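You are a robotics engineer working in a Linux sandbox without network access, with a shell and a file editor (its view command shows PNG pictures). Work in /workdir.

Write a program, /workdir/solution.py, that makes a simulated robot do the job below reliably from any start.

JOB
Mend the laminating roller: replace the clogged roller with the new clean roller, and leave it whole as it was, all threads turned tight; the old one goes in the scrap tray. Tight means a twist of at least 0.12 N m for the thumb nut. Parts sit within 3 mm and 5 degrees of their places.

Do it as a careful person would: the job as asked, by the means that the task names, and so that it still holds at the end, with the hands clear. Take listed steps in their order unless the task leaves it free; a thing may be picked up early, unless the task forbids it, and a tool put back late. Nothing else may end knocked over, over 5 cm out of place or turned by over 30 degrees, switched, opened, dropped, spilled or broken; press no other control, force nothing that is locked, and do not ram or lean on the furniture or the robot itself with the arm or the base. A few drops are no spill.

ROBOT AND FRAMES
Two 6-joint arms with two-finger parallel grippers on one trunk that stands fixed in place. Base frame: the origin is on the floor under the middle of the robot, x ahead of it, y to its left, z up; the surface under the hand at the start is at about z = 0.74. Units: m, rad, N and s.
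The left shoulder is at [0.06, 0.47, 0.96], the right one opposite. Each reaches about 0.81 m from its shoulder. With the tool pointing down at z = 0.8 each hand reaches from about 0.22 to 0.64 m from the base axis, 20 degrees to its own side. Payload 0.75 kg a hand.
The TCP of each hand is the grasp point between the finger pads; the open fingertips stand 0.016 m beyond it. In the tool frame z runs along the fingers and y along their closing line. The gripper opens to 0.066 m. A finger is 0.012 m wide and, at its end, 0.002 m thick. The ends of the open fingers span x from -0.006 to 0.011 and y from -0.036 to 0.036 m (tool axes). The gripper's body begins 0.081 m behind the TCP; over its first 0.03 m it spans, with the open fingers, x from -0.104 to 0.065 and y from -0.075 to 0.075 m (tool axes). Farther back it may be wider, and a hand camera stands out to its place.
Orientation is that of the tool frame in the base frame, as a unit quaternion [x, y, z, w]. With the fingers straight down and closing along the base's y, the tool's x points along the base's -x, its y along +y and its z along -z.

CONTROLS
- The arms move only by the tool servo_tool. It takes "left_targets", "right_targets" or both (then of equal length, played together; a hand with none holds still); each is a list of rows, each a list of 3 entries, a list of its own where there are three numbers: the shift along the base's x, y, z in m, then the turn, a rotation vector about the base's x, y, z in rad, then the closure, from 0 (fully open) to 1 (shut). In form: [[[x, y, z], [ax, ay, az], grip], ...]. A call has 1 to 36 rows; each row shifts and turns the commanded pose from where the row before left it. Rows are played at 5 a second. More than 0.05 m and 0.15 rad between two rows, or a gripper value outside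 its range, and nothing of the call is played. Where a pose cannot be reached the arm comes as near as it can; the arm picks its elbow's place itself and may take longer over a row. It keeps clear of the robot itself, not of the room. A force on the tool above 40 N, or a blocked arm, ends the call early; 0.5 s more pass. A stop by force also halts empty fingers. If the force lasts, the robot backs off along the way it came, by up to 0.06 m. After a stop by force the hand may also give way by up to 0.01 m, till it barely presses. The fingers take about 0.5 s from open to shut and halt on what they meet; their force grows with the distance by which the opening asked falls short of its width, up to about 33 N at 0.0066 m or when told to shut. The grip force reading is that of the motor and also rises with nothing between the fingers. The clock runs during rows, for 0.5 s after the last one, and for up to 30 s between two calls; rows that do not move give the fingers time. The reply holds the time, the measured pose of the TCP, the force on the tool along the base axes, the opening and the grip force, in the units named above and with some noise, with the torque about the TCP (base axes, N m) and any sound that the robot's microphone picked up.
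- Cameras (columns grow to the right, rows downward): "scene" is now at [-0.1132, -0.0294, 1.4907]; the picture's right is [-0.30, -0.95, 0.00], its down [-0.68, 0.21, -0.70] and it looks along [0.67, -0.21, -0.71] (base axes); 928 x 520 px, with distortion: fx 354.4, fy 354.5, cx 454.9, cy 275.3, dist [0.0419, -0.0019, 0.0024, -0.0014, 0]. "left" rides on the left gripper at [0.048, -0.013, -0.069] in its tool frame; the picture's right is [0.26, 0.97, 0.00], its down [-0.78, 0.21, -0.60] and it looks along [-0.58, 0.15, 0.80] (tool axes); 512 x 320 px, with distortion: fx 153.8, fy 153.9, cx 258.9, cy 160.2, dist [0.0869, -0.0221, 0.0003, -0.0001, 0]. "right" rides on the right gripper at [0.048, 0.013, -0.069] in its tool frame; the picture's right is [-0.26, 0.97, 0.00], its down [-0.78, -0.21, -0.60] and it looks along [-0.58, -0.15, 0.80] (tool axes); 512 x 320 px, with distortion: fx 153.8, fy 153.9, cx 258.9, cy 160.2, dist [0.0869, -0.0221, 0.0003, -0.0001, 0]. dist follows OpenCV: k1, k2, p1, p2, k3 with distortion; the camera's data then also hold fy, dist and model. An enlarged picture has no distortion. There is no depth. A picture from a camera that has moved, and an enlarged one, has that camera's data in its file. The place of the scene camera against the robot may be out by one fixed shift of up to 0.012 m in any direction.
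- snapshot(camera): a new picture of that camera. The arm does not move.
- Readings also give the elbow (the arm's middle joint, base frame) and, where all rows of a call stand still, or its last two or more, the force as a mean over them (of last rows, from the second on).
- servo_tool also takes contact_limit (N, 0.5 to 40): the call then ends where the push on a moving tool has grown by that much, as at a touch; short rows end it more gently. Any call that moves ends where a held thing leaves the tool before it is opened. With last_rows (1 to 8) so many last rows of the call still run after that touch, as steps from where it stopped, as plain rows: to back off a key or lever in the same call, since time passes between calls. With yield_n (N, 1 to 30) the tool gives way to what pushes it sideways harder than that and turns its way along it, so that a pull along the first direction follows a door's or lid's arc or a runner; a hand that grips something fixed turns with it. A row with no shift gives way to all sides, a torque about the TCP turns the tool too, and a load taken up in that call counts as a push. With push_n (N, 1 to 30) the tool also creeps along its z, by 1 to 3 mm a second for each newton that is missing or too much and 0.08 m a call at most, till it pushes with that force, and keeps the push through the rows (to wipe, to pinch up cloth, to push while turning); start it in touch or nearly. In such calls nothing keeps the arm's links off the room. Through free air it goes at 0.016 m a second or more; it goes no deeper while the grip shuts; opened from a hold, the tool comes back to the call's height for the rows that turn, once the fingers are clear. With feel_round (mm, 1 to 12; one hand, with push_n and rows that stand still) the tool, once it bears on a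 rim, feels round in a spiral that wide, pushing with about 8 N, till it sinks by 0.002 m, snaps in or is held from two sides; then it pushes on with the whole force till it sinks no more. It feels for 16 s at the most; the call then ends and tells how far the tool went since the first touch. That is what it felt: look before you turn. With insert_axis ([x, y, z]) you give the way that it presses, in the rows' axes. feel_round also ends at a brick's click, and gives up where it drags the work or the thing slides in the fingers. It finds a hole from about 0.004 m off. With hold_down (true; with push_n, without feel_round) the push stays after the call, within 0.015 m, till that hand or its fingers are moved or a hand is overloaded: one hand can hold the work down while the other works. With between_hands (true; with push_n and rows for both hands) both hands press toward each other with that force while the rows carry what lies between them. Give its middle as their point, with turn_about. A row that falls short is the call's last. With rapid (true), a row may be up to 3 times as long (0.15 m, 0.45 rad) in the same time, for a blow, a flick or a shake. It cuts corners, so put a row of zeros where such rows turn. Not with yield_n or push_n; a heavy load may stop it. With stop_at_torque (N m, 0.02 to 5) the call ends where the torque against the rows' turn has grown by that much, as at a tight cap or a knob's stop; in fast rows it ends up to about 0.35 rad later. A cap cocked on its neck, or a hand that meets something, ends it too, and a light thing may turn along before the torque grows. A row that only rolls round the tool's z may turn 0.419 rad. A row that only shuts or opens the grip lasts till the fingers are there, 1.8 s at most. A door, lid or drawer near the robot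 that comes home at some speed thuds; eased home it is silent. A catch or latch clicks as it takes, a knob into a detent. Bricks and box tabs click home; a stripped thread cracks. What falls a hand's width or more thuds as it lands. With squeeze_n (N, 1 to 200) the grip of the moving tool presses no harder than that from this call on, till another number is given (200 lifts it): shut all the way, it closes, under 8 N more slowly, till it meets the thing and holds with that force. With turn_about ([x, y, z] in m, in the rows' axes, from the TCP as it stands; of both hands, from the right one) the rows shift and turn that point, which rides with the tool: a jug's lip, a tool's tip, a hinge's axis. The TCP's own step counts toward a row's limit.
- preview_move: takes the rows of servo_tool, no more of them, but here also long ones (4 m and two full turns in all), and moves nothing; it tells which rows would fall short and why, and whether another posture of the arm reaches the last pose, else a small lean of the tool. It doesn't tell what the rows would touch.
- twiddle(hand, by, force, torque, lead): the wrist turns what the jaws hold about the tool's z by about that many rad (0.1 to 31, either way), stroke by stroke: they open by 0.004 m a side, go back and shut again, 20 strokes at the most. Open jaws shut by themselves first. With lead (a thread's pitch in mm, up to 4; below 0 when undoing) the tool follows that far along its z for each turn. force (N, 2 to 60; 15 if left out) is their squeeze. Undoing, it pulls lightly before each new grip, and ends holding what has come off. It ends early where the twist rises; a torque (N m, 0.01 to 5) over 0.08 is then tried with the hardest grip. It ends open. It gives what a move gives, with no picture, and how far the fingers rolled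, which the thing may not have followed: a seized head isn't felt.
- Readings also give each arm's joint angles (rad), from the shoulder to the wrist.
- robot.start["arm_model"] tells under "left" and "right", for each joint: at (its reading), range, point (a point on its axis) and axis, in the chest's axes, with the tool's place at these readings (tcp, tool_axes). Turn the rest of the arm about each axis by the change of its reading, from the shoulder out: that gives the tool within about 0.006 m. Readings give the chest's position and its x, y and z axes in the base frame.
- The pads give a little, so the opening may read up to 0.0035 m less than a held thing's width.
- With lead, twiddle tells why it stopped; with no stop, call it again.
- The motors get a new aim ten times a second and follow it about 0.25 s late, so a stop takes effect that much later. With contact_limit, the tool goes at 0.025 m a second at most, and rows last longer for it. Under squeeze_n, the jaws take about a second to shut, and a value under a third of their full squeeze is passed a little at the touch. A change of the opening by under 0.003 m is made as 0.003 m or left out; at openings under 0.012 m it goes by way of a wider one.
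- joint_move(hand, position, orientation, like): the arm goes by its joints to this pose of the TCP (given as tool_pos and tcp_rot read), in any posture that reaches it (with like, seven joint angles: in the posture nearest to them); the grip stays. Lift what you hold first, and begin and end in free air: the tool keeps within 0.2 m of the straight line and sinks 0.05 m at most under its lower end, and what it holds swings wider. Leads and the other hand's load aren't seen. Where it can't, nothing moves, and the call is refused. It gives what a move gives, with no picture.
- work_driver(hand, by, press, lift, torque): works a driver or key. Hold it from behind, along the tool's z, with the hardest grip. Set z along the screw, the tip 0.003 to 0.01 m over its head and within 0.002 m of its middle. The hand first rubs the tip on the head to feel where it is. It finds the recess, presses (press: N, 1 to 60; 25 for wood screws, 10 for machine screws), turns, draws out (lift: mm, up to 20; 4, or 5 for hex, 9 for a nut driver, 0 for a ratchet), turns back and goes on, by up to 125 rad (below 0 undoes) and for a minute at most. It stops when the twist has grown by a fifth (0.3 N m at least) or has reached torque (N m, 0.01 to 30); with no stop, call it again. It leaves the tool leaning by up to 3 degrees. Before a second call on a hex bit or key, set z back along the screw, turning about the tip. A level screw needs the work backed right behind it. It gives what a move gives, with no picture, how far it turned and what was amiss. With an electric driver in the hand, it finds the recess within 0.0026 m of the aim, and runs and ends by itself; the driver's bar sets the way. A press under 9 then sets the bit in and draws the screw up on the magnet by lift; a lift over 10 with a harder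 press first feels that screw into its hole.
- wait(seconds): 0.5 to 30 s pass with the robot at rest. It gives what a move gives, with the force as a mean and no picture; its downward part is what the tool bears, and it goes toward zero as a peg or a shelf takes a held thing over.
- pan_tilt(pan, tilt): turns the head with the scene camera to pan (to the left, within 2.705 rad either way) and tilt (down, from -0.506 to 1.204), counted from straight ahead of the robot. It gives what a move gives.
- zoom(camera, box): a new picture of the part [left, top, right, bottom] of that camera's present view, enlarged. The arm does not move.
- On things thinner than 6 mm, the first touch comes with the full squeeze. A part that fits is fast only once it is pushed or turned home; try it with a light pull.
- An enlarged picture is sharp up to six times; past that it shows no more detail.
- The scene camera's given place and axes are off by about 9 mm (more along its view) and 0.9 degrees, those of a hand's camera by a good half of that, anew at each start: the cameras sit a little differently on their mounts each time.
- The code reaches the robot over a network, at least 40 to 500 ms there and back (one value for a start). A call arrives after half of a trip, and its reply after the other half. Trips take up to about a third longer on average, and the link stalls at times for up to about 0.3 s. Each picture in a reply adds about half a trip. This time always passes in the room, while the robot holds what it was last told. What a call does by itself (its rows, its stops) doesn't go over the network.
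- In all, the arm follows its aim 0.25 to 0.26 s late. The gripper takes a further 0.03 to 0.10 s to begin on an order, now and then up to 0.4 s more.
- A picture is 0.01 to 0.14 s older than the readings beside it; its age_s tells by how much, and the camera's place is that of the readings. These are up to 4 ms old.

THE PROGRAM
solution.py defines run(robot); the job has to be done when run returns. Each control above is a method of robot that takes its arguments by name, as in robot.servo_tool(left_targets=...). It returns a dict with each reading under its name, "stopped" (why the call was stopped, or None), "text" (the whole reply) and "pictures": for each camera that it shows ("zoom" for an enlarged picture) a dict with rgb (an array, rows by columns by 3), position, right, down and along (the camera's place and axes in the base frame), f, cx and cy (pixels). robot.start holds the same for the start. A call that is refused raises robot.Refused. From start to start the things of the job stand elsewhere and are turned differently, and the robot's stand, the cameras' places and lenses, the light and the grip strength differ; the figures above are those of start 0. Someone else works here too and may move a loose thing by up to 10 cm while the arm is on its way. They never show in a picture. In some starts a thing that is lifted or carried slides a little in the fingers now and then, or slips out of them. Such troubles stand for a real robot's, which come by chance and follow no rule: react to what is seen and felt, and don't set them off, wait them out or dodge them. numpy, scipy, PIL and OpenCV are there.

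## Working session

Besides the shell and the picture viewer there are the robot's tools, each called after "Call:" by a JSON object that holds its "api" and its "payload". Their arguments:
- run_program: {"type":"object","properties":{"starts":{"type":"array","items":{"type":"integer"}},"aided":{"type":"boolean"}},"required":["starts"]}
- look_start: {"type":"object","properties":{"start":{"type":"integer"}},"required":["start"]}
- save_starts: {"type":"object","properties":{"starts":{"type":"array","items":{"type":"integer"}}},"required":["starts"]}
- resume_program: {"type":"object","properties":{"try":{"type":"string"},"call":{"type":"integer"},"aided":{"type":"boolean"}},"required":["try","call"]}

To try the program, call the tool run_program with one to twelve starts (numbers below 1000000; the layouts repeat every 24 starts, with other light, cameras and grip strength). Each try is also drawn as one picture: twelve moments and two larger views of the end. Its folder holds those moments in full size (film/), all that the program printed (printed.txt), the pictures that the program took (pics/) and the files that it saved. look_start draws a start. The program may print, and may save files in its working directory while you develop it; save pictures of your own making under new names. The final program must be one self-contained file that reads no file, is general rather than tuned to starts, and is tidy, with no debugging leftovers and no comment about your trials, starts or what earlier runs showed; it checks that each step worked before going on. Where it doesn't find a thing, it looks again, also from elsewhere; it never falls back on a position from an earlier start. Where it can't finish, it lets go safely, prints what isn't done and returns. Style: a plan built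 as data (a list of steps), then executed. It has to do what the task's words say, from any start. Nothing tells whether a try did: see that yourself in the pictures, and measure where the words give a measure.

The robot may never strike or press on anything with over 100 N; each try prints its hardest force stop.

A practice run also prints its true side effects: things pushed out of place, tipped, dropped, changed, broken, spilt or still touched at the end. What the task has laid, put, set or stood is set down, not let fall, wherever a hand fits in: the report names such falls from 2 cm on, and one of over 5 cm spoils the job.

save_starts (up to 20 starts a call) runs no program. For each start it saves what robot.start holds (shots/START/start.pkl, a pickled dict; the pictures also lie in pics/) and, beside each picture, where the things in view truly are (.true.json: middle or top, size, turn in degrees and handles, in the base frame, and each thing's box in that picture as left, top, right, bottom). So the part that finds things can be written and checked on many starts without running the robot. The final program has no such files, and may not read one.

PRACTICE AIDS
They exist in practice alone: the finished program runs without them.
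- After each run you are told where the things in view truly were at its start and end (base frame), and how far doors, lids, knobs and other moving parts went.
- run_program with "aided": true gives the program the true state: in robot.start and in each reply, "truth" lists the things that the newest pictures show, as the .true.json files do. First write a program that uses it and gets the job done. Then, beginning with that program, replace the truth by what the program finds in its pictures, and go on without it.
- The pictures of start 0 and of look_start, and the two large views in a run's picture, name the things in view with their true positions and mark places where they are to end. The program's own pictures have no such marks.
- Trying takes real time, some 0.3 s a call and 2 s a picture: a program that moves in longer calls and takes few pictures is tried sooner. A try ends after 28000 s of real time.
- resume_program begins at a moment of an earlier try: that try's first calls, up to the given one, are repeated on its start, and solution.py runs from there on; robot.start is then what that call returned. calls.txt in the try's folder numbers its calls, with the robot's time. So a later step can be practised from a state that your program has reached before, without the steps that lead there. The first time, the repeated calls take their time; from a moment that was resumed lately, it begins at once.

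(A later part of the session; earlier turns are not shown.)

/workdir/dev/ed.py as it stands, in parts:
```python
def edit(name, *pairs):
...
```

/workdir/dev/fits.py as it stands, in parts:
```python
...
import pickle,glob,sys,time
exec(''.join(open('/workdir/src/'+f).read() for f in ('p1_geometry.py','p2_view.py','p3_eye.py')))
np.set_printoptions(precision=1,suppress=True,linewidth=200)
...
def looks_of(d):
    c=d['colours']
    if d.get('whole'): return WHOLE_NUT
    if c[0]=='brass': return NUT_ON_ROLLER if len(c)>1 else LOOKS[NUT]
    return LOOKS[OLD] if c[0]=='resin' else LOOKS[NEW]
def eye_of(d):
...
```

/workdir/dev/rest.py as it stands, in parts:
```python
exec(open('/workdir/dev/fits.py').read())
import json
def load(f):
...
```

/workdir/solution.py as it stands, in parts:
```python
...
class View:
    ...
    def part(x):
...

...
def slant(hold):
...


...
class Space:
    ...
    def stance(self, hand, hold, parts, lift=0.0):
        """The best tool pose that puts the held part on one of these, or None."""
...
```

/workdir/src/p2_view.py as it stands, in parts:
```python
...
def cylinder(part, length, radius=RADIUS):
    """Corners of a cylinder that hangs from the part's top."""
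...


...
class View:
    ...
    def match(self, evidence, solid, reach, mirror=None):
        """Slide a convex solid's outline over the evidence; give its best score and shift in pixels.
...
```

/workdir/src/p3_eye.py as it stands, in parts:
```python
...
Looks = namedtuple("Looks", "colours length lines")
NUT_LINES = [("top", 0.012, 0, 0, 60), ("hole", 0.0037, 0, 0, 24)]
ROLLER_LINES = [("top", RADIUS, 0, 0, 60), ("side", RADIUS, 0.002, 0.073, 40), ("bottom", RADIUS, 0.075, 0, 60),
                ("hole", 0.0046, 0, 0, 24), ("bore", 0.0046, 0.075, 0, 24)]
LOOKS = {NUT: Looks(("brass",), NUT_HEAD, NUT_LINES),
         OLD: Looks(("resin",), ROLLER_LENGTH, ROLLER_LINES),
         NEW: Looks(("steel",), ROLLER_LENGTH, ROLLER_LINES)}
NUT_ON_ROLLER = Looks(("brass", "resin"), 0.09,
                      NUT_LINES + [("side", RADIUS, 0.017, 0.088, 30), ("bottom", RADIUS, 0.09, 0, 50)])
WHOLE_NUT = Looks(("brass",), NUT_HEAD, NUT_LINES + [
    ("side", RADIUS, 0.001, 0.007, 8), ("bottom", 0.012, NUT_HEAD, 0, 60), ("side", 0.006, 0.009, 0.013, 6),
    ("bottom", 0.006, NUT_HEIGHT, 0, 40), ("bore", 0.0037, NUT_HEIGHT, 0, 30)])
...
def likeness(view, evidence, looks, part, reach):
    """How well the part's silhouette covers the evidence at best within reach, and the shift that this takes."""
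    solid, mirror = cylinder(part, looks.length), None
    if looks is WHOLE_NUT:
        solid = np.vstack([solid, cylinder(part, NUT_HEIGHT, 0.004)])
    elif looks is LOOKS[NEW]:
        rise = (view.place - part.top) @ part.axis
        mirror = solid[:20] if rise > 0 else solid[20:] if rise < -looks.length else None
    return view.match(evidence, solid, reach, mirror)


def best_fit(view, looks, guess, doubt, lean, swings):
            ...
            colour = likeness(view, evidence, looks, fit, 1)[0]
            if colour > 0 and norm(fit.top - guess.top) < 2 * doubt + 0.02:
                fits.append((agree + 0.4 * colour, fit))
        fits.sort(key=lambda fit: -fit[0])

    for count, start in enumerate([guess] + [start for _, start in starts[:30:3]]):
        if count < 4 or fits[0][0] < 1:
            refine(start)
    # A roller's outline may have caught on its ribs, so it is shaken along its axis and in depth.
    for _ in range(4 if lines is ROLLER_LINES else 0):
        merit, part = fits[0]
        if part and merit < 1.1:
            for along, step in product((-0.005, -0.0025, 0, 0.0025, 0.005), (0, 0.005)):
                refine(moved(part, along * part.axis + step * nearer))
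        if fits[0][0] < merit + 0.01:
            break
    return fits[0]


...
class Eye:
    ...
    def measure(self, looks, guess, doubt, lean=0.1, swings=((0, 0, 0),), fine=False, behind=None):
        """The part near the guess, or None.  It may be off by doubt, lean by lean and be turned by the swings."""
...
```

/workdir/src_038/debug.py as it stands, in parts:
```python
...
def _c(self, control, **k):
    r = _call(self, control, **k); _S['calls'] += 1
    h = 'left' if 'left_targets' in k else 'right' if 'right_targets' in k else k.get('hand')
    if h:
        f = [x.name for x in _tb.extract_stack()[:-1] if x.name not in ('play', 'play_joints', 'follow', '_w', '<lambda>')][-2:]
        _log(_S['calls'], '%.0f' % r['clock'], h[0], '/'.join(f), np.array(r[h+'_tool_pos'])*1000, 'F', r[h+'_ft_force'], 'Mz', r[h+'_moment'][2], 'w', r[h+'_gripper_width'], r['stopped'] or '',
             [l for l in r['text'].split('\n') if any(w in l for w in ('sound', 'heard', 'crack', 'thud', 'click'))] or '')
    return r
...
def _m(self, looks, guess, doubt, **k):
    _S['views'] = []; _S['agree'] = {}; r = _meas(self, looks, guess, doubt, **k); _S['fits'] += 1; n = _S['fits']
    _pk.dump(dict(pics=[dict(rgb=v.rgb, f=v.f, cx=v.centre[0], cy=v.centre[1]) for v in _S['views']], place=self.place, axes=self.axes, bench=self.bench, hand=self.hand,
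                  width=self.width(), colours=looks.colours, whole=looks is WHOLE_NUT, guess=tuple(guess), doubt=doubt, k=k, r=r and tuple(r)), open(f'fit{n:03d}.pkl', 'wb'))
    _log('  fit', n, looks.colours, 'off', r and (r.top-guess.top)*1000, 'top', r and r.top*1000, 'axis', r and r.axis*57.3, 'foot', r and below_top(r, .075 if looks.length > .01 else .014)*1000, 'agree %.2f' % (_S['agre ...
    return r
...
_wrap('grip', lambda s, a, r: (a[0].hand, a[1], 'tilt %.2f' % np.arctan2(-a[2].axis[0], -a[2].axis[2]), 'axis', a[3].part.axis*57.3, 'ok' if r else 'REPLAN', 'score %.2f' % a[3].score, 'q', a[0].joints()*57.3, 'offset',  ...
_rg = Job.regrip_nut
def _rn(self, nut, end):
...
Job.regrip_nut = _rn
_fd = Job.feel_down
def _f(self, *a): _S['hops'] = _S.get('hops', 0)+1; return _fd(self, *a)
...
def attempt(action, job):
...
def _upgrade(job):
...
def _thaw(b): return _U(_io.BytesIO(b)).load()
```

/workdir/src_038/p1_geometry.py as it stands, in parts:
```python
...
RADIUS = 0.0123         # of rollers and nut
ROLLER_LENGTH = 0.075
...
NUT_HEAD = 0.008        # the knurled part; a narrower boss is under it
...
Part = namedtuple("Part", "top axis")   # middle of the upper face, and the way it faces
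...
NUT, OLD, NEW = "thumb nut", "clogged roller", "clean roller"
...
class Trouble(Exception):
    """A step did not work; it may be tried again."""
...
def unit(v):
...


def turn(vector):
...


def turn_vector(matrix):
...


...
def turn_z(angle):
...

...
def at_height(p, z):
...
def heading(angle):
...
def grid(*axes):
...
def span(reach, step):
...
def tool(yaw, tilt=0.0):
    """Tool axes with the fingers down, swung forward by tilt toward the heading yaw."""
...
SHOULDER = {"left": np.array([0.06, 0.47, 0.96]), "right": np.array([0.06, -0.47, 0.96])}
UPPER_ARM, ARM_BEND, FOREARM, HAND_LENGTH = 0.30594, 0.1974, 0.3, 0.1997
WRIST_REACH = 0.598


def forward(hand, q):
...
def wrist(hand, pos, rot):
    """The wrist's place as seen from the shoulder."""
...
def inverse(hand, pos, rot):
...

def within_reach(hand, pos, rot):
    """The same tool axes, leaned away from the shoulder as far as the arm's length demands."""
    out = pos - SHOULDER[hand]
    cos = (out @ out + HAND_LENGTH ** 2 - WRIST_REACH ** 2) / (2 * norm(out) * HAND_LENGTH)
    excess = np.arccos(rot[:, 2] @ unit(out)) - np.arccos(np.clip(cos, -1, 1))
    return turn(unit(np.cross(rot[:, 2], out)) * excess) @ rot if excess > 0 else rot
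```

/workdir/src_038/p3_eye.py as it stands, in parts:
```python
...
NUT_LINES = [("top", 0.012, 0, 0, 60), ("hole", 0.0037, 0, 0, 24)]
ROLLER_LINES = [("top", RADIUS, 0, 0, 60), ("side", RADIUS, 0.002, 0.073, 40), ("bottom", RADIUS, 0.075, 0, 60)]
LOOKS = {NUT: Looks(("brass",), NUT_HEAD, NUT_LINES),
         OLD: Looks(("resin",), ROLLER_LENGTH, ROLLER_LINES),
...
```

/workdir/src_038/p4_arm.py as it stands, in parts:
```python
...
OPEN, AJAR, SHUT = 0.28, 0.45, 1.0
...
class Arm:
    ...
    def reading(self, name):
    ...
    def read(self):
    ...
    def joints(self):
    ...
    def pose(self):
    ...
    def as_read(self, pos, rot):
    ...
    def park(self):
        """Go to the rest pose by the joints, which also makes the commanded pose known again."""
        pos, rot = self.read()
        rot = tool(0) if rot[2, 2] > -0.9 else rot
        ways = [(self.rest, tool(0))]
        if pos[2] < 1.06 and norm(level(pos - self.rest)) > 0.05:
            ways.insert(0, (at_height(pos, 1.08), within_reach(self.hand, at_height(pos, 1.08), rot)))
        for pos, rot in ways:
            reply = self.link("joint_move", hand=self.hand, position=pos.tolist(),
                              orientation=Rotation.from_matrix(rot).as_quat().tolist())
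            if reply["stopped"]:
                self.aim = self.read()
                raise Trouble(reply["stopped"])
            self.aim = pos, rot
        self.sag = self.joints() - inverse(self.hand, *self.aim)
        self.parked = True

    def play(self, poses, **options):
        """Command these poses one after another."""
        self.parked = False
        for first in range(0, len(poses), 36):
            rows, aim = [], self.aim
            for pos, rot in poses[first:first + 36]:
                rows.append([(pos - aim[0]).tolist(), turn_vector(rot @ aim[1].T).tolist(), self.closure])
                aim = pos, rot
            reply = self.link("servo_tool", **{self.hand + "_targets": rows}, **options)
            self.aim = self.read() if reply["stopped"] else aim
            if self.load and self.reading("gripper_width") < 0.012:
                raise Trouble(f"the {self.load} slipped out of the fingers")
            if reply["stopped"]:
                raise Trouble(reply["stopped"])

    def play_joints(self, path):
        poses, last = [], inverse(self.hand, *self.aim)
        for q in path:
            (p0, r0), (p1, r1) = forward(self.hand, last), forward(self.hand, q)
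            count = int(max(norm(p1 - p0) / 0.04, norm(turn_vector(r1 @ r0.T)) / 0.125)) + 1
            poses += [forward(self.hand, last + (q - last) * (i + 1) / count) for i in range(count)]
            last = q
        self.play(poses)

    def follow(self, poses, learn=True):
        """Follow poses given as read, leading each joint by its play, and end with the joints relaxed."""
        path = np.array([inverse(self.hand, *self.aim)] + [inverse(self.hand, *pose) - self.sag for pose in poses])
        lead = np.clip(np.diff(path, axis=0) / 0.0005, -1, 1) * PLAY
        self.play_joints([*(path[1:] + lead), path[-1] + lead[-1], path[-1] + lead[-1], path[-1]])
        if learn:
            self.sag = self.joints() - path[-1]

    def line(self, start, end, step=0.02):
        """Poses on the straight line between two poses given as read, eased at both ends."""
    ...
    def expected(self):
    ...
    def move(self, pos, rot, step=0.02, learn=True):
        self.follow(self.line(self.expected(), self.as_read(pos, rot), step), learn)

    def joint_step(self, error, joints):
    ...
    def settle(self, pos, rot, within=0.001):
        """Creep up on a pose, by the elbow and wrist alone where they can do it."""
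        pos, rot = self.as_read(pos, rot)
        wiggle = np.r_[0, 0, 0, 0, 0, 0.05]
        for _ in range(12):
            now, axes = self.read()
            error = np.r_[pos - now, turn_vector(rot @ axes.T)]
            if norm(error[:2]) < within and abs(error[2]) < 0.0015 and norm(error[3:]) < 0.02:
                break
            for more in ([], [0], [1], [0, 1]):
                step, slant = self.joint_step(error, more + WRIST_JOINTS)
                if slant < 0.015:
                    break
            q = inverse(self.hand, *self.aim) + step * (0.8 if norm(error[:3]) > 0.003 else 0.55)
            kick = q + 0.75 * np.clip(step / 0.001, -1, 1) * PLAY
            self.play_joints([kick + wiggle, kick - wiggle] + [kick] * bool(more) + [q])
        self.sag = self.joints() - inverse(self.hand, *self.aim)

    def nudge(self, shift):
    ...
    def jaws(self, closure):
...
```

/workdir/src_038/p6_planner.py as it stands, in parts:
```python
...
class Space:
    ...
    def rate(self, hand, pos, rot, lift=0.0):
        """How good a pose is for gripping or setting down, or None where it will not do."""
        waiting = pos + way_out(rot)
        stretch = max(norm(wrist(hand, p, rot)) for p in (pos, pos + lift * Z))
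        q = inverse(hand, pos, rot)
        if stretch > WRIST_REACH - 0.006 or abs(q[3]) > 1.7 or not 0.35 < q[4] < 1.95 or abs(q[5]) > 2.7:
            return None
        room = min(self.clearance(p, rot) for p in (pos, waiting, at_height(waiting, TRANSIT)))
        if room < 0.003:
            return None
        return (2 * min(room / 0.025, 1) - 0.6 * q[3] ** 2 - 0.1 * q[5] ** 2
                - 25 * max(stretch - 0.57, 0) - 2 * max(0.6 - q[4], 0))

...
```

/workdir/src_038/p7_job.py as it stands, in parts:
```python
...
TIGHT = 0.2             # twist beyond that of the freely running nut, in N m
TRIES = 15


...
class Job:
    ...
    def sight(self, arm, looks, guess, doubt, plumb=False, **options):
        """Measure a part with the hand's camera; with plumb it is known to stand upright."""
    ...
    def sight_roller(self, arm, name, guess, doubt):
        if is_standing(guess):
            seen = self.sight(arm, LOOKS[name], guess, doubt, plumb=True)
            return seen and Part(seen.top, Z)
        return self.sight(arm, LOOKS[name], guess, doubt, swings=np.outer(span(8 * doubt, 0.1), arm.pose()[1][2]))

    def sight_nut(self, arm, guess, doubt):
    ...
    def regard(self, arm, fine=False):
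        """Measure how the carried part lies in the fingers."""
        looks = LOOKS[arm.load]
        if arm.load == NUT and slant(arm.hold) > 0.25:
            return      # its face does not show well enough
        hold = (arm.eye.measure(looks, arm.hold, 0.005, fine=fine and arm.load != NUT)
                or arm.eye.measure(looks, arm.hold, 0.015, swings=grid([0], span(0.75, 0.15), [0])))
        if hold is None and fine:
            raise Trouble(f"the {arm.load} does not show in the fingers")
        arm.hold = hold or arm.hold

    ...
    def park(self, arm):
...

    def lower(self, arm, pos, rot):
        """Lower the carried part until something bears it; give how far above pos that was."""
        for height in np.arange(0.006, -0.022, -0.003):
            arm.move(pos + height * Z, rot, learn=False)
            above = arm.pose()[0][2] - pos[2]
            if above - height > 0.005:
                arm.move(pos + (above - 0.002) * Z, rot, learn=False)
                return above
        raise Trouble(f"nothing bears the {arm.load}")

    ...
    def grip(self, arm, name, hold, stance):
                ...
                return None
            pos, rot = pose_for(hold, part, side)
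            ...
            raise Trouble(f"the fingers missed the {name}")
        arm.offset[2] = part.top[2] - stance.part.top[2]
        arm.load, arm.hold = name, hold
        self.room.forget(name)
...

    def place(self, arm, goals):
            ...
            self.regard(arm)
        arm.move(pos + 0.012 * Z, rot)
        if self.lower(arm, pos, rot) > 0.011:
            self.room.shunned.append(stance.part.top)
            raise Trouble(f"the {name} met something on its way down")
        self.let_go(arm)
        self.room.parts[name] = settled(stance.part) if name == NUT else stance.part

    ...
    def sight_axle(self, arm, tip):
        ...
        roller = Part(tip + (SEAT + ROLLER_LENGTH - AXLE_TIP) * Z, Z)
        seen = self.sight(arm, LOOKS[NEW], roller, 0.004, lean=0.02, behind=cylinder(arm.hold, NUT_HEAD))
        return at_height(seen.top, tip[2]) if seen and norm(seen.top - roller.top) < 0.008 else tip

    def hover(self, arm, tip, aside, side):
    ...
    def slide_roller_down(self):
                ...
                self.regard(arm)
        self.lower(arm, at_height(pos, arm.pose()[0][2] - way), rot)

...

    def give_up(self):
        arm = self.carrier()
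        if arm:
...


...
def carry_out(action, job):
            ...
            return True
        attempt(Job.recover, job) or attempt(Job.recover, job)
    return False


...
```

View /tmp/p.png

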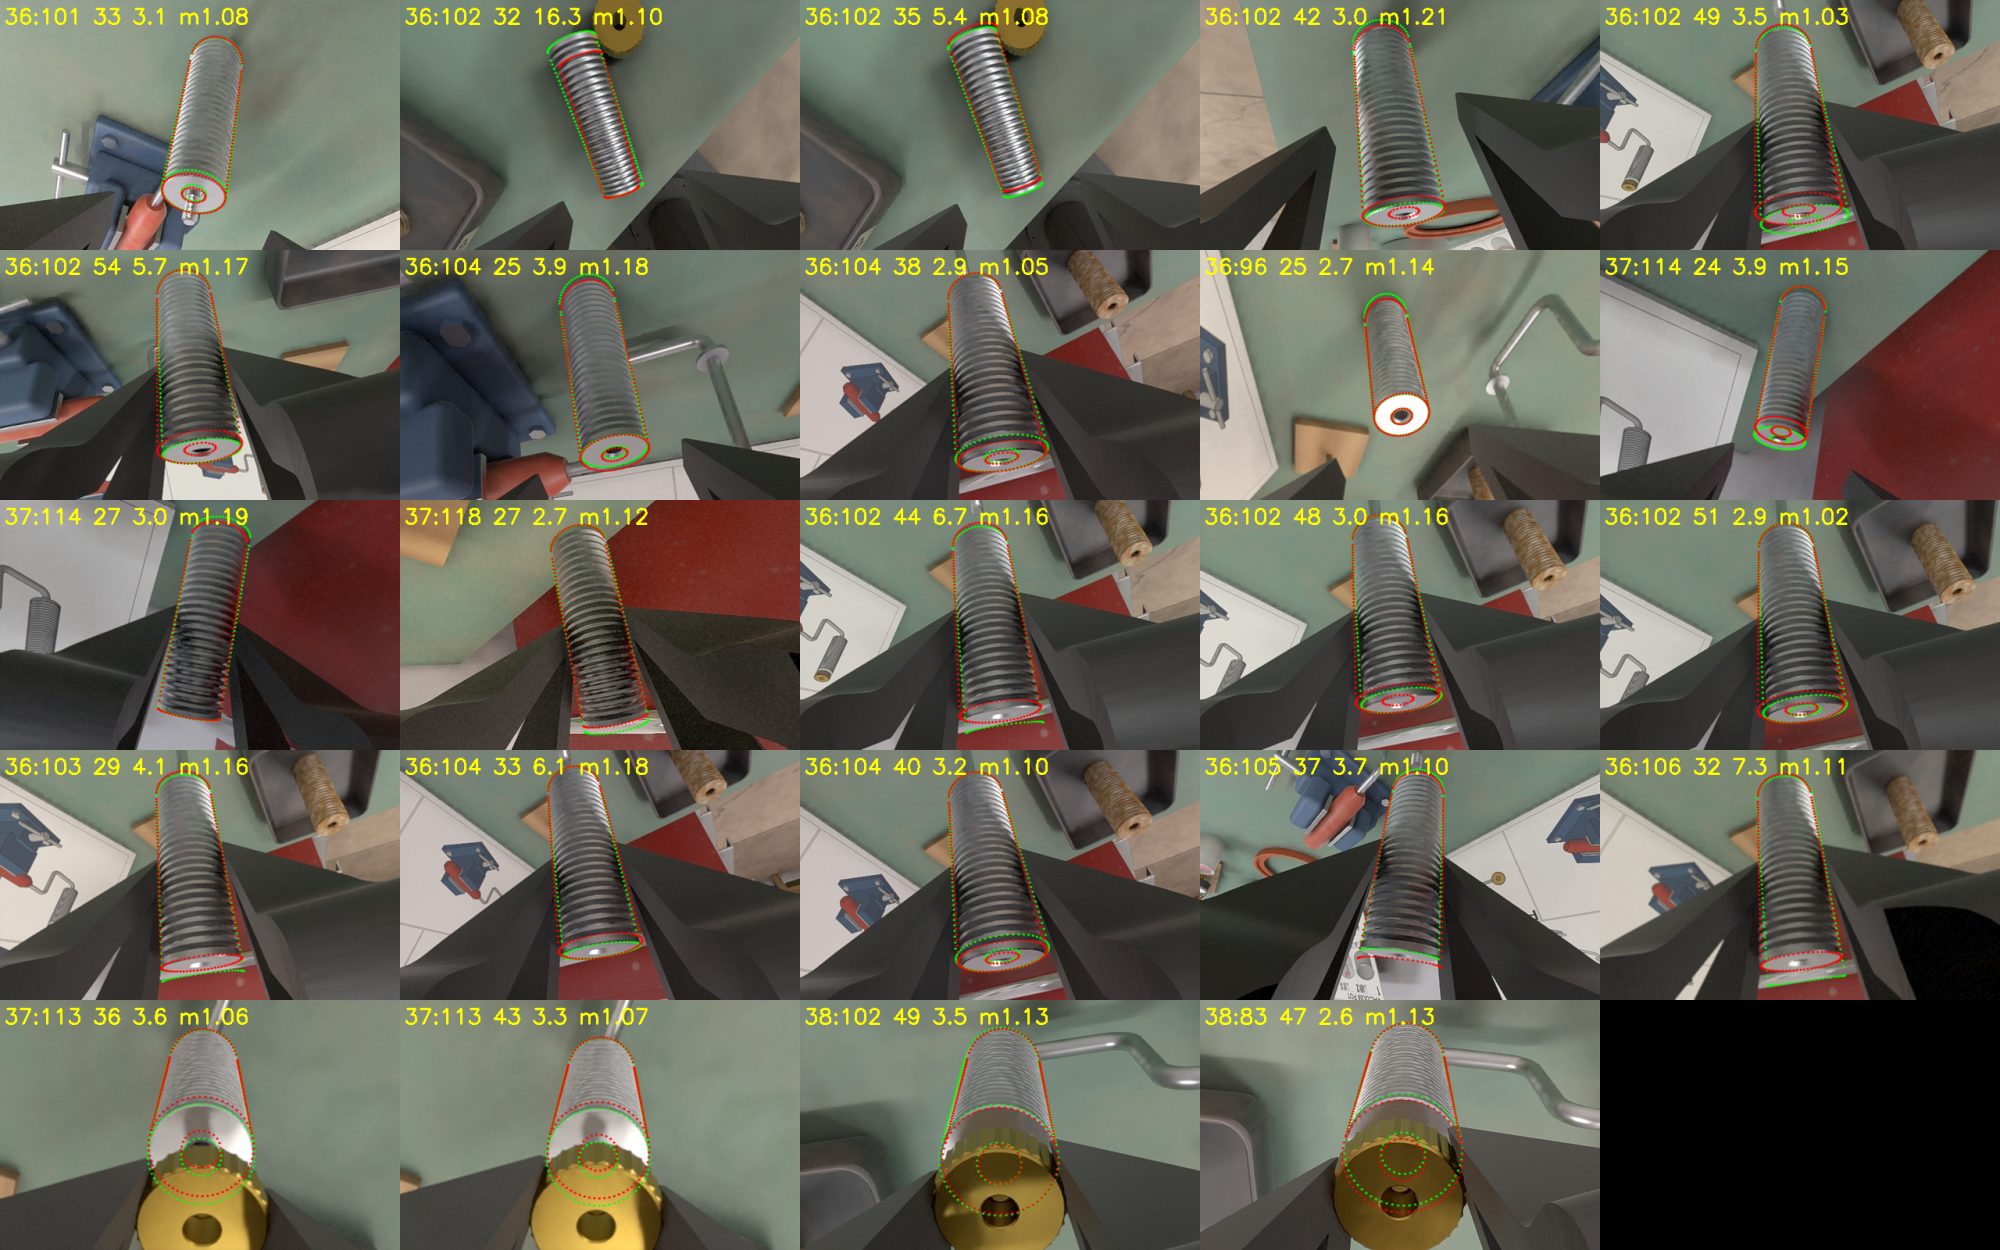

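```bash
cd /workdir; cat > /tmp/e.py <<'E'
exec(open('dev/ed.py').read())
edit('p3_eye.py',
('''ROLLER_LINES = [("top", RADIUS, 0, 0, 60), ("side", RADIUS, 0.002, 0.073, 40), ("bottom", RADIUS, 0.075, 0, 60),
                ("hole", 0.0046, 0, 0, 24), ("bore", 0.0046, 0.075, 0, 24)]
''','''ROLLER_LINES = [("top", RADIUS, 0, 0, 60), ("side", RADIUS, 0.002, 0.073, 40), ("bottom", RADIUS, 0.075, 0, 60)]
'''),
('''NUT_ON_ROLLER = ''','''# Near the bench the clean roller mirrors it, and is then known by its ribs and its bore.
SHINY_ROLLER = Looks(("steel",), ROLLER_LENGTH, ROLLER_LINES + [("hole", 0.0046, 0, 0, 24), ("bore", 0.0046, 0.075, 0, 24)])
CAREFUL_LOOKS = {**LOOKS, NEW: SHINY_ROLLER}
NUT_ON_ROLLER = '''),
('''    elif looks is LOOKS[NEW]:
''','''    elif looks is SHINY_ROLLER:
'''),
('''    if looks is LOOKS[NEW]:
''','''    if looks is SHINY_ROLLER:
'''),
('''    # A roller's outline may have caught on its ribs, so it is shaken along its axis and in depth.
    for _ in range(4 if lines is ROLLER_LINES else 0):
''','''    for _ in range(4 if looks is SHINY_ROLLER else 0):      # shake an outline that may have caught on the ribs
'''))
E
python /tmp/e.py
python - <<'E'
s=open('/workdir/dev/fits.py').read()
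s=s.replace("    if d.get('whole'): return WHOLE_NUT\n","    if d.get('whole'): return WHOLE_NUT\n    if d.get('shiny'): return SHINY_ROLLER\n")
open('/workdir/dev/fits.py','w').write(s)
s=open('/workdir/src/debug.py').read()
s=s.replace("whole=looks is WHOLE_NUT,","whole=looks is WHOLE_NUT, shiny=looks is SHINY_ROLLER,")
open('/workdir/src/debug.py','w').write(s)
E
cat > /tmp/a.py <<'E'
from dev.steel2 import *
rows=[];ims=[]
for f in sorted(glob.glob('runs/038_*/log.txt')):
    L=open(f).read().split('\n')
    for i,l in enumerate(L):
        if 'BIAS' in l:
            n=int(L[i-1].split()[1]); d=pickle.load(open(f[:-7]+'fit%03d.pkl'%n,'rb')); a=Part(*pickle.load(open(f[:-7]+'fit%03d.pkl'%(n-1),'rb'))['r'])
            up=Part(*d['guess']).axis; out=[]
            for looks in (F.LOOKS[NEW],F.SHINY_ROLLER):
                b=eye_of(d).measure(looks,Part(*d['guess']),d['doubt'],**d['k']); e=b.top-a.top; out+=[*(1000*(e-(e@up)*up))[:2],1000*e@up,LAST['m']]
            print(f.split('/')[1],n,np.round(out,2)); rows.append(out)
print(np.mean(rows,0),np.std(rows,0))
E
python /tmp/a.py
```

```text
038_start101 39 [  0.3   0.1 -15.9   1.1   0.3   0.1 -15.9   1.1]
038_start101 42 [  1.    0.3 -15.7   1.1   1.1   0.4 -17.    1.1]
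038_start102 46 [  2.8   0.3 -17.8   1.1   2.5   0.1 -15.6   1.1]
038_start102 49 [  1.2   0.2 -17.6   1.1   2.8   0.5 -14.5   1.1]
038_start104 48 [  1.3  -0.1 -15.7   1.1   1.3  -0.1 -15.7   1.1]
038_start104 51 [  2.   -0.  -14.3   1.1   2.    0.  -14.3   1.1]
038_start105 56 [  1.6   0.7 -16.9   1.1   1.6   0.7 -16.9   1.1]
038_start105 59 [  1.9   0.7 -15.8   1.1   1.9   0.7 -15.8   1.1]
038_start106 42 [  2.6   0.7 -13.8   1.1   2.7   0.8 -15.3   1.1]
038_start106 45 [  2.9   0.9 -18.1   1.1   2.6   0.8 -14.6   1.1]
038_start83 44 [  1.6   0.4 -15.    1.1   1.6   0.4 -15.    1.1]
038_start83 47 [  2.3   1.2 -13.4   1.1   2.6   1.3 -16.    1.1]
038_start93 43 [  2.9  -0.4 -17.1   1.1   2.6  -0.3 -14.4   1.1]
038_start93 46 [  2.5  -0.3 -13.9   1.1   2.5  -0.3 -13.9   1.1]
038_start99 51 [  1.1  -0.6 -22.2   1.1   0.6  -0.4 -17.5   1.1]
038_start99 54 [  1.1  -0.2 -16.    1.1   1.2  -0.2 -17.3   1.1]
[  1.8   0.2 -16.2   1.1   1.9   0.3 -15.6   1.1] [0.8 0.5 2.1 0.  0.8 0.5 1.1 0. ]
```

```bash
cd /workdir; python - <<'E'
import glob,re,collections,numpy as np
Z=collections.defaultdict(list)
for f in glob.glob('runs/03[678]_*/log.txt'):
    for l in open(f):
        m=re.match(r'\d+ \d+ [lr] (\S+)/settle .* F \[.*, (\S+)\] Mz',l)
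        if m:
            Z[m[1]].append(float(m[2]))
            if float(m[2])>7 and '038_start105' not in f: print(f[5:17],l[:90].strip())
for k,v in Z.items(): print(k,len(v),np.percentile(v,[1,50,99,99.8]))
A=[]
for f in glob.glob('runs/03[678]_*/log.txt'):
    A+=[float(x) for x in re.findall(r'< lower above (\S+)',open(f).read())]
print(len(A),np.percentile(A,[0,2,10,50,90,98,100]))
E
```

```text
036_start99/ 286 550 l grip/settle [593.7  25.9 758.6] F [2.5, -3.0, 7.6] Mz 0.1 w 0.0477
036_start99/ 288 553 l grip/settle [593.8  26.  758.8] F [0.8, -1.7, 9.4] Mz -0.09 w 0.0474
036_start99/ 289 555 l grip/settle [593.5  26.  758.8] F [2.0, -2.3, 8.1] Mz -0.08 w 0.0477
036_start99/ 290 556 l grip/settle [593.5  26.2 758.7] F [1.9, -3.3, 10.9] Mz 0.11 w 0.0477
036_start99/ 291 558 l grip/settle [593.7  26.2 758.8] F [2.5, -3.7, 8.8] Mz -0.16 w 0.0474
regrip_nut 970 [-2.1   -0.4    1.331  1.8  ]
grip 390 [-1.8    -0.1    27.242  35.1212]
hover 209 [-2.492  -0.8     0.8     0.9168]
feed 107 [-2.294  -1.1     0.894   1.0576]
129 [-9.8   -7.288 -4.4   -0.4    2.8    5.988 15.4  ]
```

```bash
cd /workdir; cat > /tmp/e.py <<'E'
exec(open('dev/ed.py').read())
edit('p1_geometry.py',
('''WRIST_REACH = 0.598
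''','''WRIST_REACH = 0.598
JOINT_ENDS = np.array([np.inf, np.inf, np.inf, 2.9, 2.1, 2.95])     # a little short of the true ones
'''),
(('def within_reach(',None),'''def within_reach(hand, pos, rot):
    """The same tool axes, turned as far as the arm's length and the wrist's range demand."""
    out = pos - SHOULDER[hand]
    cos = (out @ out + HAND_LENGTH ** 2 - WRIST_REACH ** 2) / (2 * norm(out) * HAND_LENGTH)
    excess = np.arccos(rot[:, 2] @ unit(out)) - np.arccos(np.clip(cos, -1, 1))
    if excess > 0:
        rot = turn(unit(np.cross(rot[:, 2], out)) * excess) @ rot
    return forward(hand, np.clip(inverse(hand, pos, rot), -JOINT_ENDS, JOINT_ENDS))[1]


'''))
edit('p4_arm.py',
('''        """Command these poses one after another."""
''','''        """Command these poses one after another; False where the arm could not reach one of them."""
'''),
('''            self.aim = self.read() if reply["stopped"] else aim
''','''            short = "out of reach" in reply["text"]
            self.aim = self.read() if short or reply["stopped"] else aim
'''),
('''                raise Trouble(reply["stopped"])

    def play_joints(self, path):
        poses, last = [], inverse(self.hand, *self.aim)
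        for q in path:
''','''                raise Trouble(reply["stopped"])
            if short:
                return False
        return True

    def play_joints(self, path):
        path, poses = np.unwrap([inverse(self.hand, *self.aim), *path], axis=0), []
        for last, q in zip(path, path[1:]):
'''),
('''            last = q
        self.play(poses)
''','''        return self.play(poses)
'''),
('''        self.play_joints([*(path[1:] + lead), path[-1] + lead[-1], path[-1] + lead[-1], path[-1]])
        if learn:
            self.sag = self.joints() - path[-1]
''','''        arrived = self.play_joints([*(path[1:] + lead), path[-1] + lead[-1], path[-1] + lead[-1], path[-1]])
        if learn:
            self.learn_sag()
        return arrived

    def learn_sag(self):
        sag = self.joints() - inverse(self.hand, *self.aim)
        if np.abs(sag).max() < 0.15:
            self.sag = sag
'''),
('''        self.follow(self.line(self.expected(), self.as_read(pos, rot), step), learn)
''','''        """Go straight to a pose, or as near to it as the arm can."""
        for _ in range(3):
            if self.follow(self.line(self.expected(), self.as_read(pos, rot), step), learn):
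                return
        if norm(self.read()[0] - pos) > 0.03:
            raise Trouble(f"the {self.hand} arm does not reach that far")
'''),
('''            now, axes = self.read()
            error = np.r_[pos - now''','''            now, axes = self.read()
            if self.reading("ft_force")[2] > 6 or norm(self.expected()[0] - now) > 0.025:   # it has met something
                pos = at_height(pos, max(pos[2], now[2] + 0.002))
                self.follow(self.line(self.expected(), (pos, rot)), learn=False)
                continue
            error = np.r_[pos - now'''),
('''[kick] * bool(more) + [q])
        self.sag = self.joints() - inverse(self.hand, *self.aim)
''','''[kick] * bool(more) + [q])
        self.learn_sag()
'''),
('''            self.aim = pos, rot
        self.sag = self.joints() - inverse(self.hand, *self.aim)
''','''            self.aim = pos, rot
        self.learn_sag()
'''))
edit('p7_job.py',
('''        return self.sight(arm, LOOKS[name], guess, doubt, swings=np.outer(span(8 * doubt, 0.1), arm.pose()[1][2]))
''','''        swings = np.outer(span(8 * doubt, 0.1), arm.pose()[1][2])
        return self.sight(arm, CAREFUL_LOOKS[name], guess, max(doubt, 0.008), swings=swings)
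'''),
(('''        looks = LOOKS[arm.load]
''','''        if hold is None and fine'''),'''        name = arm.load
        if name == NUT and slant(arm.hold) > 0.25:
            return      # its face does not show well enough
        looks = LOOKS[name] if slant(arm.hold) < 1 else CAREFUL_LOOKS[name]
        hold = (arm.eye.measure(looks, arm.hold, 0.005, fine=fine and name != NUT)
                or arm.eye.measure(CAREFUL_LOOKS[name], arm.hold, 0.015 if name == NUT else 0.025,
                                   swings=grid([0], span(0.75, 0.15), [0])))
'''),
('''            raise Trouble(f"the {arm.load} does not show in the fingers")''','''            raise Trouble(f"the {name} does not show in the fingers")'''),
('''    def lower(self, arm, pos, rot):
        """Lower the carried part until something bears it; give how far above pos that was."""
        for height in np.arange(0.006, -0.022, -0.003):
''','''    def lower(self, arm, pos, rot, start):
        """From start above pos, lower the carried part until something bears it; give the height of that."""
        for height in np.arange(start, -0.035, -0.003):
'''),
('''        arm.offset[2] = part.top[2] - stance.part.top[2]
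''','''        arm.offset[2] = np.clip(part.top[2] - stance.part.top[2], -0.008, 0.008)
'''),
('''        arm.move(pos + 0.012 * Z, rot)
        if self.lower(arm, pos, rot) > 0.011:
            self.room.shunned.append(stance.part.top)
            raise Trouble(f"the {name} met something on its way down")
''','''        self.room.shunned.append(stance.part.top)       # unless it proves good
        arm.move(pos + 0.02 * Z, rot)
        if self.lower(arm, pos, rot, 0.012) > 0.018:
            raise Trouble(f"the {name} met something on its way down")
        self.room.shunned.pop()
'''),
('''self.lower(arm, at_height(pos, arm.pose()[0][2] - way), rot)''','''self.lower(arm, at_height(pos, arm.pose()[0][2] - way), rot, 0.006)'''),
('''        seen = self.sight(arm, LOOKS[NEW], roller, 0.004, lean=0.02, behind=cylinder(arm.hold, NUT_HEAD))
        return at_height(seen.top, tip[2]) if seen and norm(seen.top - roller.top) < 0.008 else tip
''','''        seen = self.sight(arm, SHINY_ROLLER, roller, 0.004, lean=0.02, behind=cylinder(arm.hold, NUT_HEAD))
        if seen is None or norm(seen.top - roller.top) > 0.008:
            return tip
        return at_height(seen.top - arm.pose()[1] @ PARALLAX, tip[2])
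'''),
('''TRIES = 15
''','''PARALLAX = 0.0016 * X   # how far, in the tool frame, a roller seems to lie beside a nut that is right over it
TRIES = 15
'''))
E
python /tmp/e.py; tail -c 300 src/p1_geometry.py | cat -A | tail -4; head -3 src/p2_view.py; ./build.sh clean; cat > /tmp/a.py <<'E'
from solution import *
np.set_printoptions(precision=3,suppress=True)
rng=np.random.default_rng(1); bad=0; W=[]
for i in range(20000):
    pos=SHOULDER['right']+heading(rng.uniform(-.5,1.4))*rng.uniform(.25,.68); pos[2]=rng.uniform(.75,1.1)
    rot=tool(rng.uniform(-3.2,3.2),rng.uniform(0,1.2))@turn_z(rng.uniform(-3.2,3.2))
    q0=inverse('right',pos,rot); r=within_reach('right',pos,rot); q=inverse('right',pos,r)
    W.append([*q,norm(wrist('right',pos,r)),norm(turn_vector(r@rot.T)),q0[4]])
W=np.array(W); print(np.abs(W).max(0)); print((W[:,4]>2.15).mean(),(np.abs(W[:,5])>3.03).mean(),(W[:,6]>.602).mean(),(np.abs(W[:,3])>3).mean())
print(W[W[:,4]>2.15][:5]); print(W[W[:,6]>.602][:5])
import pickle; s=pickle.load(open('shots/0/start.pkl','rb')); print([j['range'] for j in s['arm_model']['right']['joints']] if 'joints' in s['arm_model']['right'] else s['arm_model']['right'])
E
python /tmp/a.py
```

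```text
        rot = turn(unit(np.cross(rot[:, 2], out)) * excess) @ rot$
    return forward(hand, np.clip(inverse(hand, pos, rot), -JOINT_ENDS, JOINT_ENDS))[1]$
$
$
# ------------------------------------------------------------------- pictures

# Mean and spread of log(R/G), log(G/B) and log brightness, each less the bench's.
[2.125 1.427 3.047 2.899 2.235 3.109 0.598 1.759 3.054]
0.0032 0.0004 0.0 0.0
[[-0.083  0.23   1.37  -0.297  2.157 -1.923  0.505  0.31   2.41 ]
 [ 1.031  0.108  1.564 -0.321  2.19   2.776  0.47   0.29   2.39 ]
 [-0.024  0.21   1.304  0.026  2.168  1.894  0.516  0.4    2.5  ]
 [ 0.293  0.225  1.685  0.48   2.153 -0.54   0.446  0.165  2.265]
 [ 1.544  0.232  1.341 -0.512  2.179 -0.364  0.51   0.411  2.511]]
[]
{'at': [0.51592, 0.13265, 0.0, 1.47306, -0.00105, 1.55753, 0.51156], 'range': [[-3.05433, 3.05433], [-1.81514, 1.22173], [0.0, 0.0], [0.03491, 3.10669], [-3.05433, 3.05433], [-1.8326, 2.19911], [-3.05433, 3.05433]], 'point': [[0.06, -0.47, -0.048], [0.06, -0.47, 0.0], [0.06, -0.47, 0.0], [0.1459, -0.4213, 0.2895], [0.3197, -0.3227, 0.2825], [0.4067, -0.2734, 0.279], [0.4047, -0.2746, 0.1743]], 'axis': [[0.0, 0.0, 1.0], [-0.4933, 0.8699, 0.0], [0.0, 0.0, 0.0], [-0.4933, 0.8699, 0.0], [0.8693, 0.493, -0.0348], [-0.4933, 0.8698, -0.001], [-0.0184, -0.0115, -0.9998]], 'slides': [False, False, False, False, False, False, False], 'tcp': [0.4031, -0.2757, 0.0793], 'tool_axes': [[-0.9998, -0.0035, 0.0176], [-0.0037, 0.9999, -0.0115], [-0.0176, -0.0115, -0.9998]]}
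```

```bash
cd /workdir; cat > /tmp/e.py <<'E'
exec(open('dev/ed.py').read())
edit('p6_planner.py',
('''        if stretch > WRIST_REACH - 0.006 or abs(q[3]) > 1.7 or not 0.35 < q[4] < 1.95 or abs(q[5]) > 2.7:
            return None
''','''        if stretch > WRIST_REACH - 0.006 or q[1] > 1.215:
            return None
        if abs(q[3]) > 1.7 or not 0.35 < q[4] < 1.95 or abs(q[5]) > 2.7:
            return None
'''),
('''- 25 * max(stretch - 0.57, 0) - 2 * max(0.6 - q[4], 0))''','''- 25 * max(stretch - 0.57, 0) - 10 * max(q[1] - 1.16, 0) - 2 * max(0.6 - q[4], 0))'''))
edit('p7_job.py',
('''    def give_up(self):
''','''    def retreat(self):
        """Take the arms out of the way by their joints, where they do not follow a line."""
        for arm in self.arms:
            if not arm.load:
                arm.jaws(OPEN)
            arm.park()

    def give_up(self):
'''),
('''        attempt(Job.recover, job) or attempt(Job.recover, job)
''','''        for remedy in (Job.recover, Job.recover, Job.retreat):
            if attempt(remedy, job):
                break
'''))
edit('debug.py',
(('_rg = Job.regrip_nut','_fd = Job.feel_down'),''),
("('sound', 'heard', 'crack', 'thud', 'click')","('sound', 'heard', 'crack', 'thud', 'click', 'out of reach')"))
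E
python /tmp/e.py; ./build.sh None None; cat dev/chain.py | head -70
```

```text
import sys,pickle,glob,time; sys.path.insert(0,'/workdir')
import solution as S
from solution import *
S._log=lambda *a:None
rng=np.random.default_rng(int(sys.argv[1])); N=int(sys.argv[2]); R=float(sys.argv[3])
story=[]
def grip(self,arm,name,hold,stance):
    arm.load,arm.hold=name,hold; self.room.forget(name); story.append('%s%.1f'%(arm.hand[0],slant(hold))); return None
def place(self,arm,goals):
    st=Space(self.room,arm.load).stance(arm.hand,arm.hold,goals())
    if st is None: raise Trouble('no place')
    p=settled(st.part); self.room.parts[NUT]=resting_nut(below_top(p,.007)+rng.normal(0,.003,3),turn_z(rng.normal(0,.08))@p.axis); arm.load=None
    story.append('>%.0f'%(57.3*np.arccos(p.axis[2])))
Job.grip=grip; Job.place=place; Job.find=lambda s,n:None
tot=bad=0
for f in sys.argv[4:]:
    out=[]
    for k in range(N):
        job=S._thaw(pickle.load(open(f'runs/{f}/step6.pkl','rb'))['job']); S._upgrade(job); room=job.room
        spot=free_spots(room,NUT,job.nut_arm.hand)[0].top; sp=Space(room,NUT)
        while True:
            d=R*np.sqrt(rng.random())*heading(rng.random()*6.28); p=at_height(spot+d,TABLE+.005)
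            if sp.distances(p[None])[0]>.012 and room.on_bench(p): break
        tilt=[0,np.pi/2,np.pi,np.pi/2,np.pi/4][k%5]
        room.parts[NUT]=resting_nut(p,np.cos(tilt)*Z+np.sin(tilt)*heading(rng.random()*6.28))
        story.clear(); t0=time.time(); tot+=1
        try: job.fetch(NUT,job.nut_merit); e=''
        except Trouble as t: e=' FAIL %s at %s'%(str(t)[:12],((p-room.axle)[:2]*1000).round()); bad+=1
        out.append('[%.0f %s%s %.0fs]'%(tilt*57.3,''.join(story),e,time.time()-t0))
    print(f[-3:],' '.join(out),flush=True)
print(bad,tot)
```

```bash
cd /workdir; cat > /tmp/a.py <<'E'
import sys,pickle,glob; import solution as S; from solution import *
S._log=lambda *a:None
class Stop(Exception): pass
def grip(self,arm,name,hold,stance):
    q=inverse(arm.hand,stance.pos,stance.rot); raise Stop('%s t%.2f s%.1f q1 %.2f'%(arm.hand[0],slant(hold),stance.score,q[1]))
Job.grip=grip; Job.look=lambda s,*a:set(); Job.find=lambda s,n:None
for f in sorted(glob.glob('runs/03[67]_*')):
    out=[]
    for st,fn in ((3,Job.pull_old_roller_off),(5,Job.put_clean_roller_on)):
        try:
            job=S._thaw(pickle.load(open(f'{f}/step{st}.pkl','rb'))['job']); S._upgrade(job); fn(job)
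        except Exception as e: out.append(str(e)[:50])
    print(f[-3:],out)
E
export OMP_NUM_THREADS=1; python /tmp/a.py & python dev/chain.py 1 5 0.09 037_start108 037_start110 037_start113 037_start116 037_start118 | tail -6 | cut -c1-220; wait
```

```text
100 ['l t0.45 s1.8 q1 0.60', 'l t0.45 s1.4 q1 0.55']
101 ['l t0.60 s1.8 q1 0.82', 'l t0.60 s1.7 q1 1.08']
102 ['r t0.45 s1.8 q1 0.71', 'r t0.45 s1.5 q1 0.59']
103 ['r t0.45 s1.7 q1 0.53', "'clean roller'"]
104 ['r t0.45 s1.6 q1 0.73', 'r t0.60 s-0.5 q1 0.60']
105 ['l t0.45 s2.0 q1 0.81', 'l t1.05 s0.4 q1 1.01']
106 ['r t0.45 s1.8 q1 0.61', 'r t0.45 s1.5 q1 0.93']
107 ['r t0.60 s1.4 q1 0.71', 'r t0.60 s1.7 q1 1.11']
t96 ['r t0.45 s1.7 q1 0.52', 'r t0.45 s1.4 q1 0.95']
t97 ['l t0.60 s1.8 q1 0.82', 'l t0.60 s1.9 q1 1.03']
t98 ['r t0.45 s1.2 q1 0.96', 'l t0.90 s-0.5 q1 1.18']
t99 ['l t0.45 s1.8 q1 0.62', 'l t0.45 s1.7 q1 0.81']
108 ['l t0.45 s1.8 q1 0.61', 'l t0.45 s0.3 q1 1.11']
109 ['l t0.45 s2.0 q1 0.84', 'l t0.45 s1.5 q1 1.13']
110 ['l t0.45 s1.8 q1 0.60', 'l t0.45 s1.7 q1 0.97']
111 ['r t0.45 s1.8 q1 0.72', 'r t0.45 s1.3 q1 0.54']
112 ['l t0.60 s2.0 q1 0.90', 'l t0.60 s1.1 q1 0.75']
113 ['l t0.45 s2.0 q1 0.70', 'l t0.45 s1.9 q1 0.79']
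114 ['l t0.75 s1.6 q1 0.97', 'l t0.75 s0.7 q1 1.16']
115 ['r t0.45 s1.7 q1 0.63', 'r t0.45 s-0.0 q1 1.03']
116 ['l t0.45 s1.8 q1 0.60', 'l t0.45 s1.6 q1 0.84']
117 ['l t0.45 s1.8 q1 0.62', 'l t0.45 s1.6 q1 0.94']
118 ['r t0.75 s0.5 q1 1.01', 'r t0.75 s0.0 q1 1.18']
119 ['l t0.45 s2.0 q1 0.82', 'l t0.45 s1.3 q1 1.00']
108 [0 l0.0 3s] [90 l1.2>90l0.7>0l0.0 5s] [180 l2.6>90r0.9>0l0.0 6s] [90 l1.6>45r0.7>0l0.0 8s] [45 l0.0 3s]
110 [0  FAIL no hand can  at [-52. -78.] 0s] [90 r0.7>0l0.0 6s] [180 r2.2>90l0.9>0l0.0 7s] [90 l0.7>0l0.0 5s] [45 r0.7>0l0.0 6s]
113 [0 l0.0 4s] [90 l1.9>90r0.9>0l0.0 7s] [180 l2.2>90l2.3>90r0.9>0l0.0 9s] [90 l1.6>90r1.6>45r0.7>0l0.0 13s] [45 l0.7>0l0.0 3s]
116 [0 l0.0 3s] [90 l1.6>45l0.0 5s] [180 l2.4>90l0.7>0l0.0 8s] [90 l0.9>0l0.0 9s] [45 l0.7>0l0.0 8s]
118 [0  FAIL no hand can  at [ -46. -193.] 0s] [90 r1.6>45r0.0 4s] [180 r2.8>180r2.6>90r0.7>0r0.0 7s] [90 r1.6>45r0.0 4s] [45 r0.0 3s]
2 25
```

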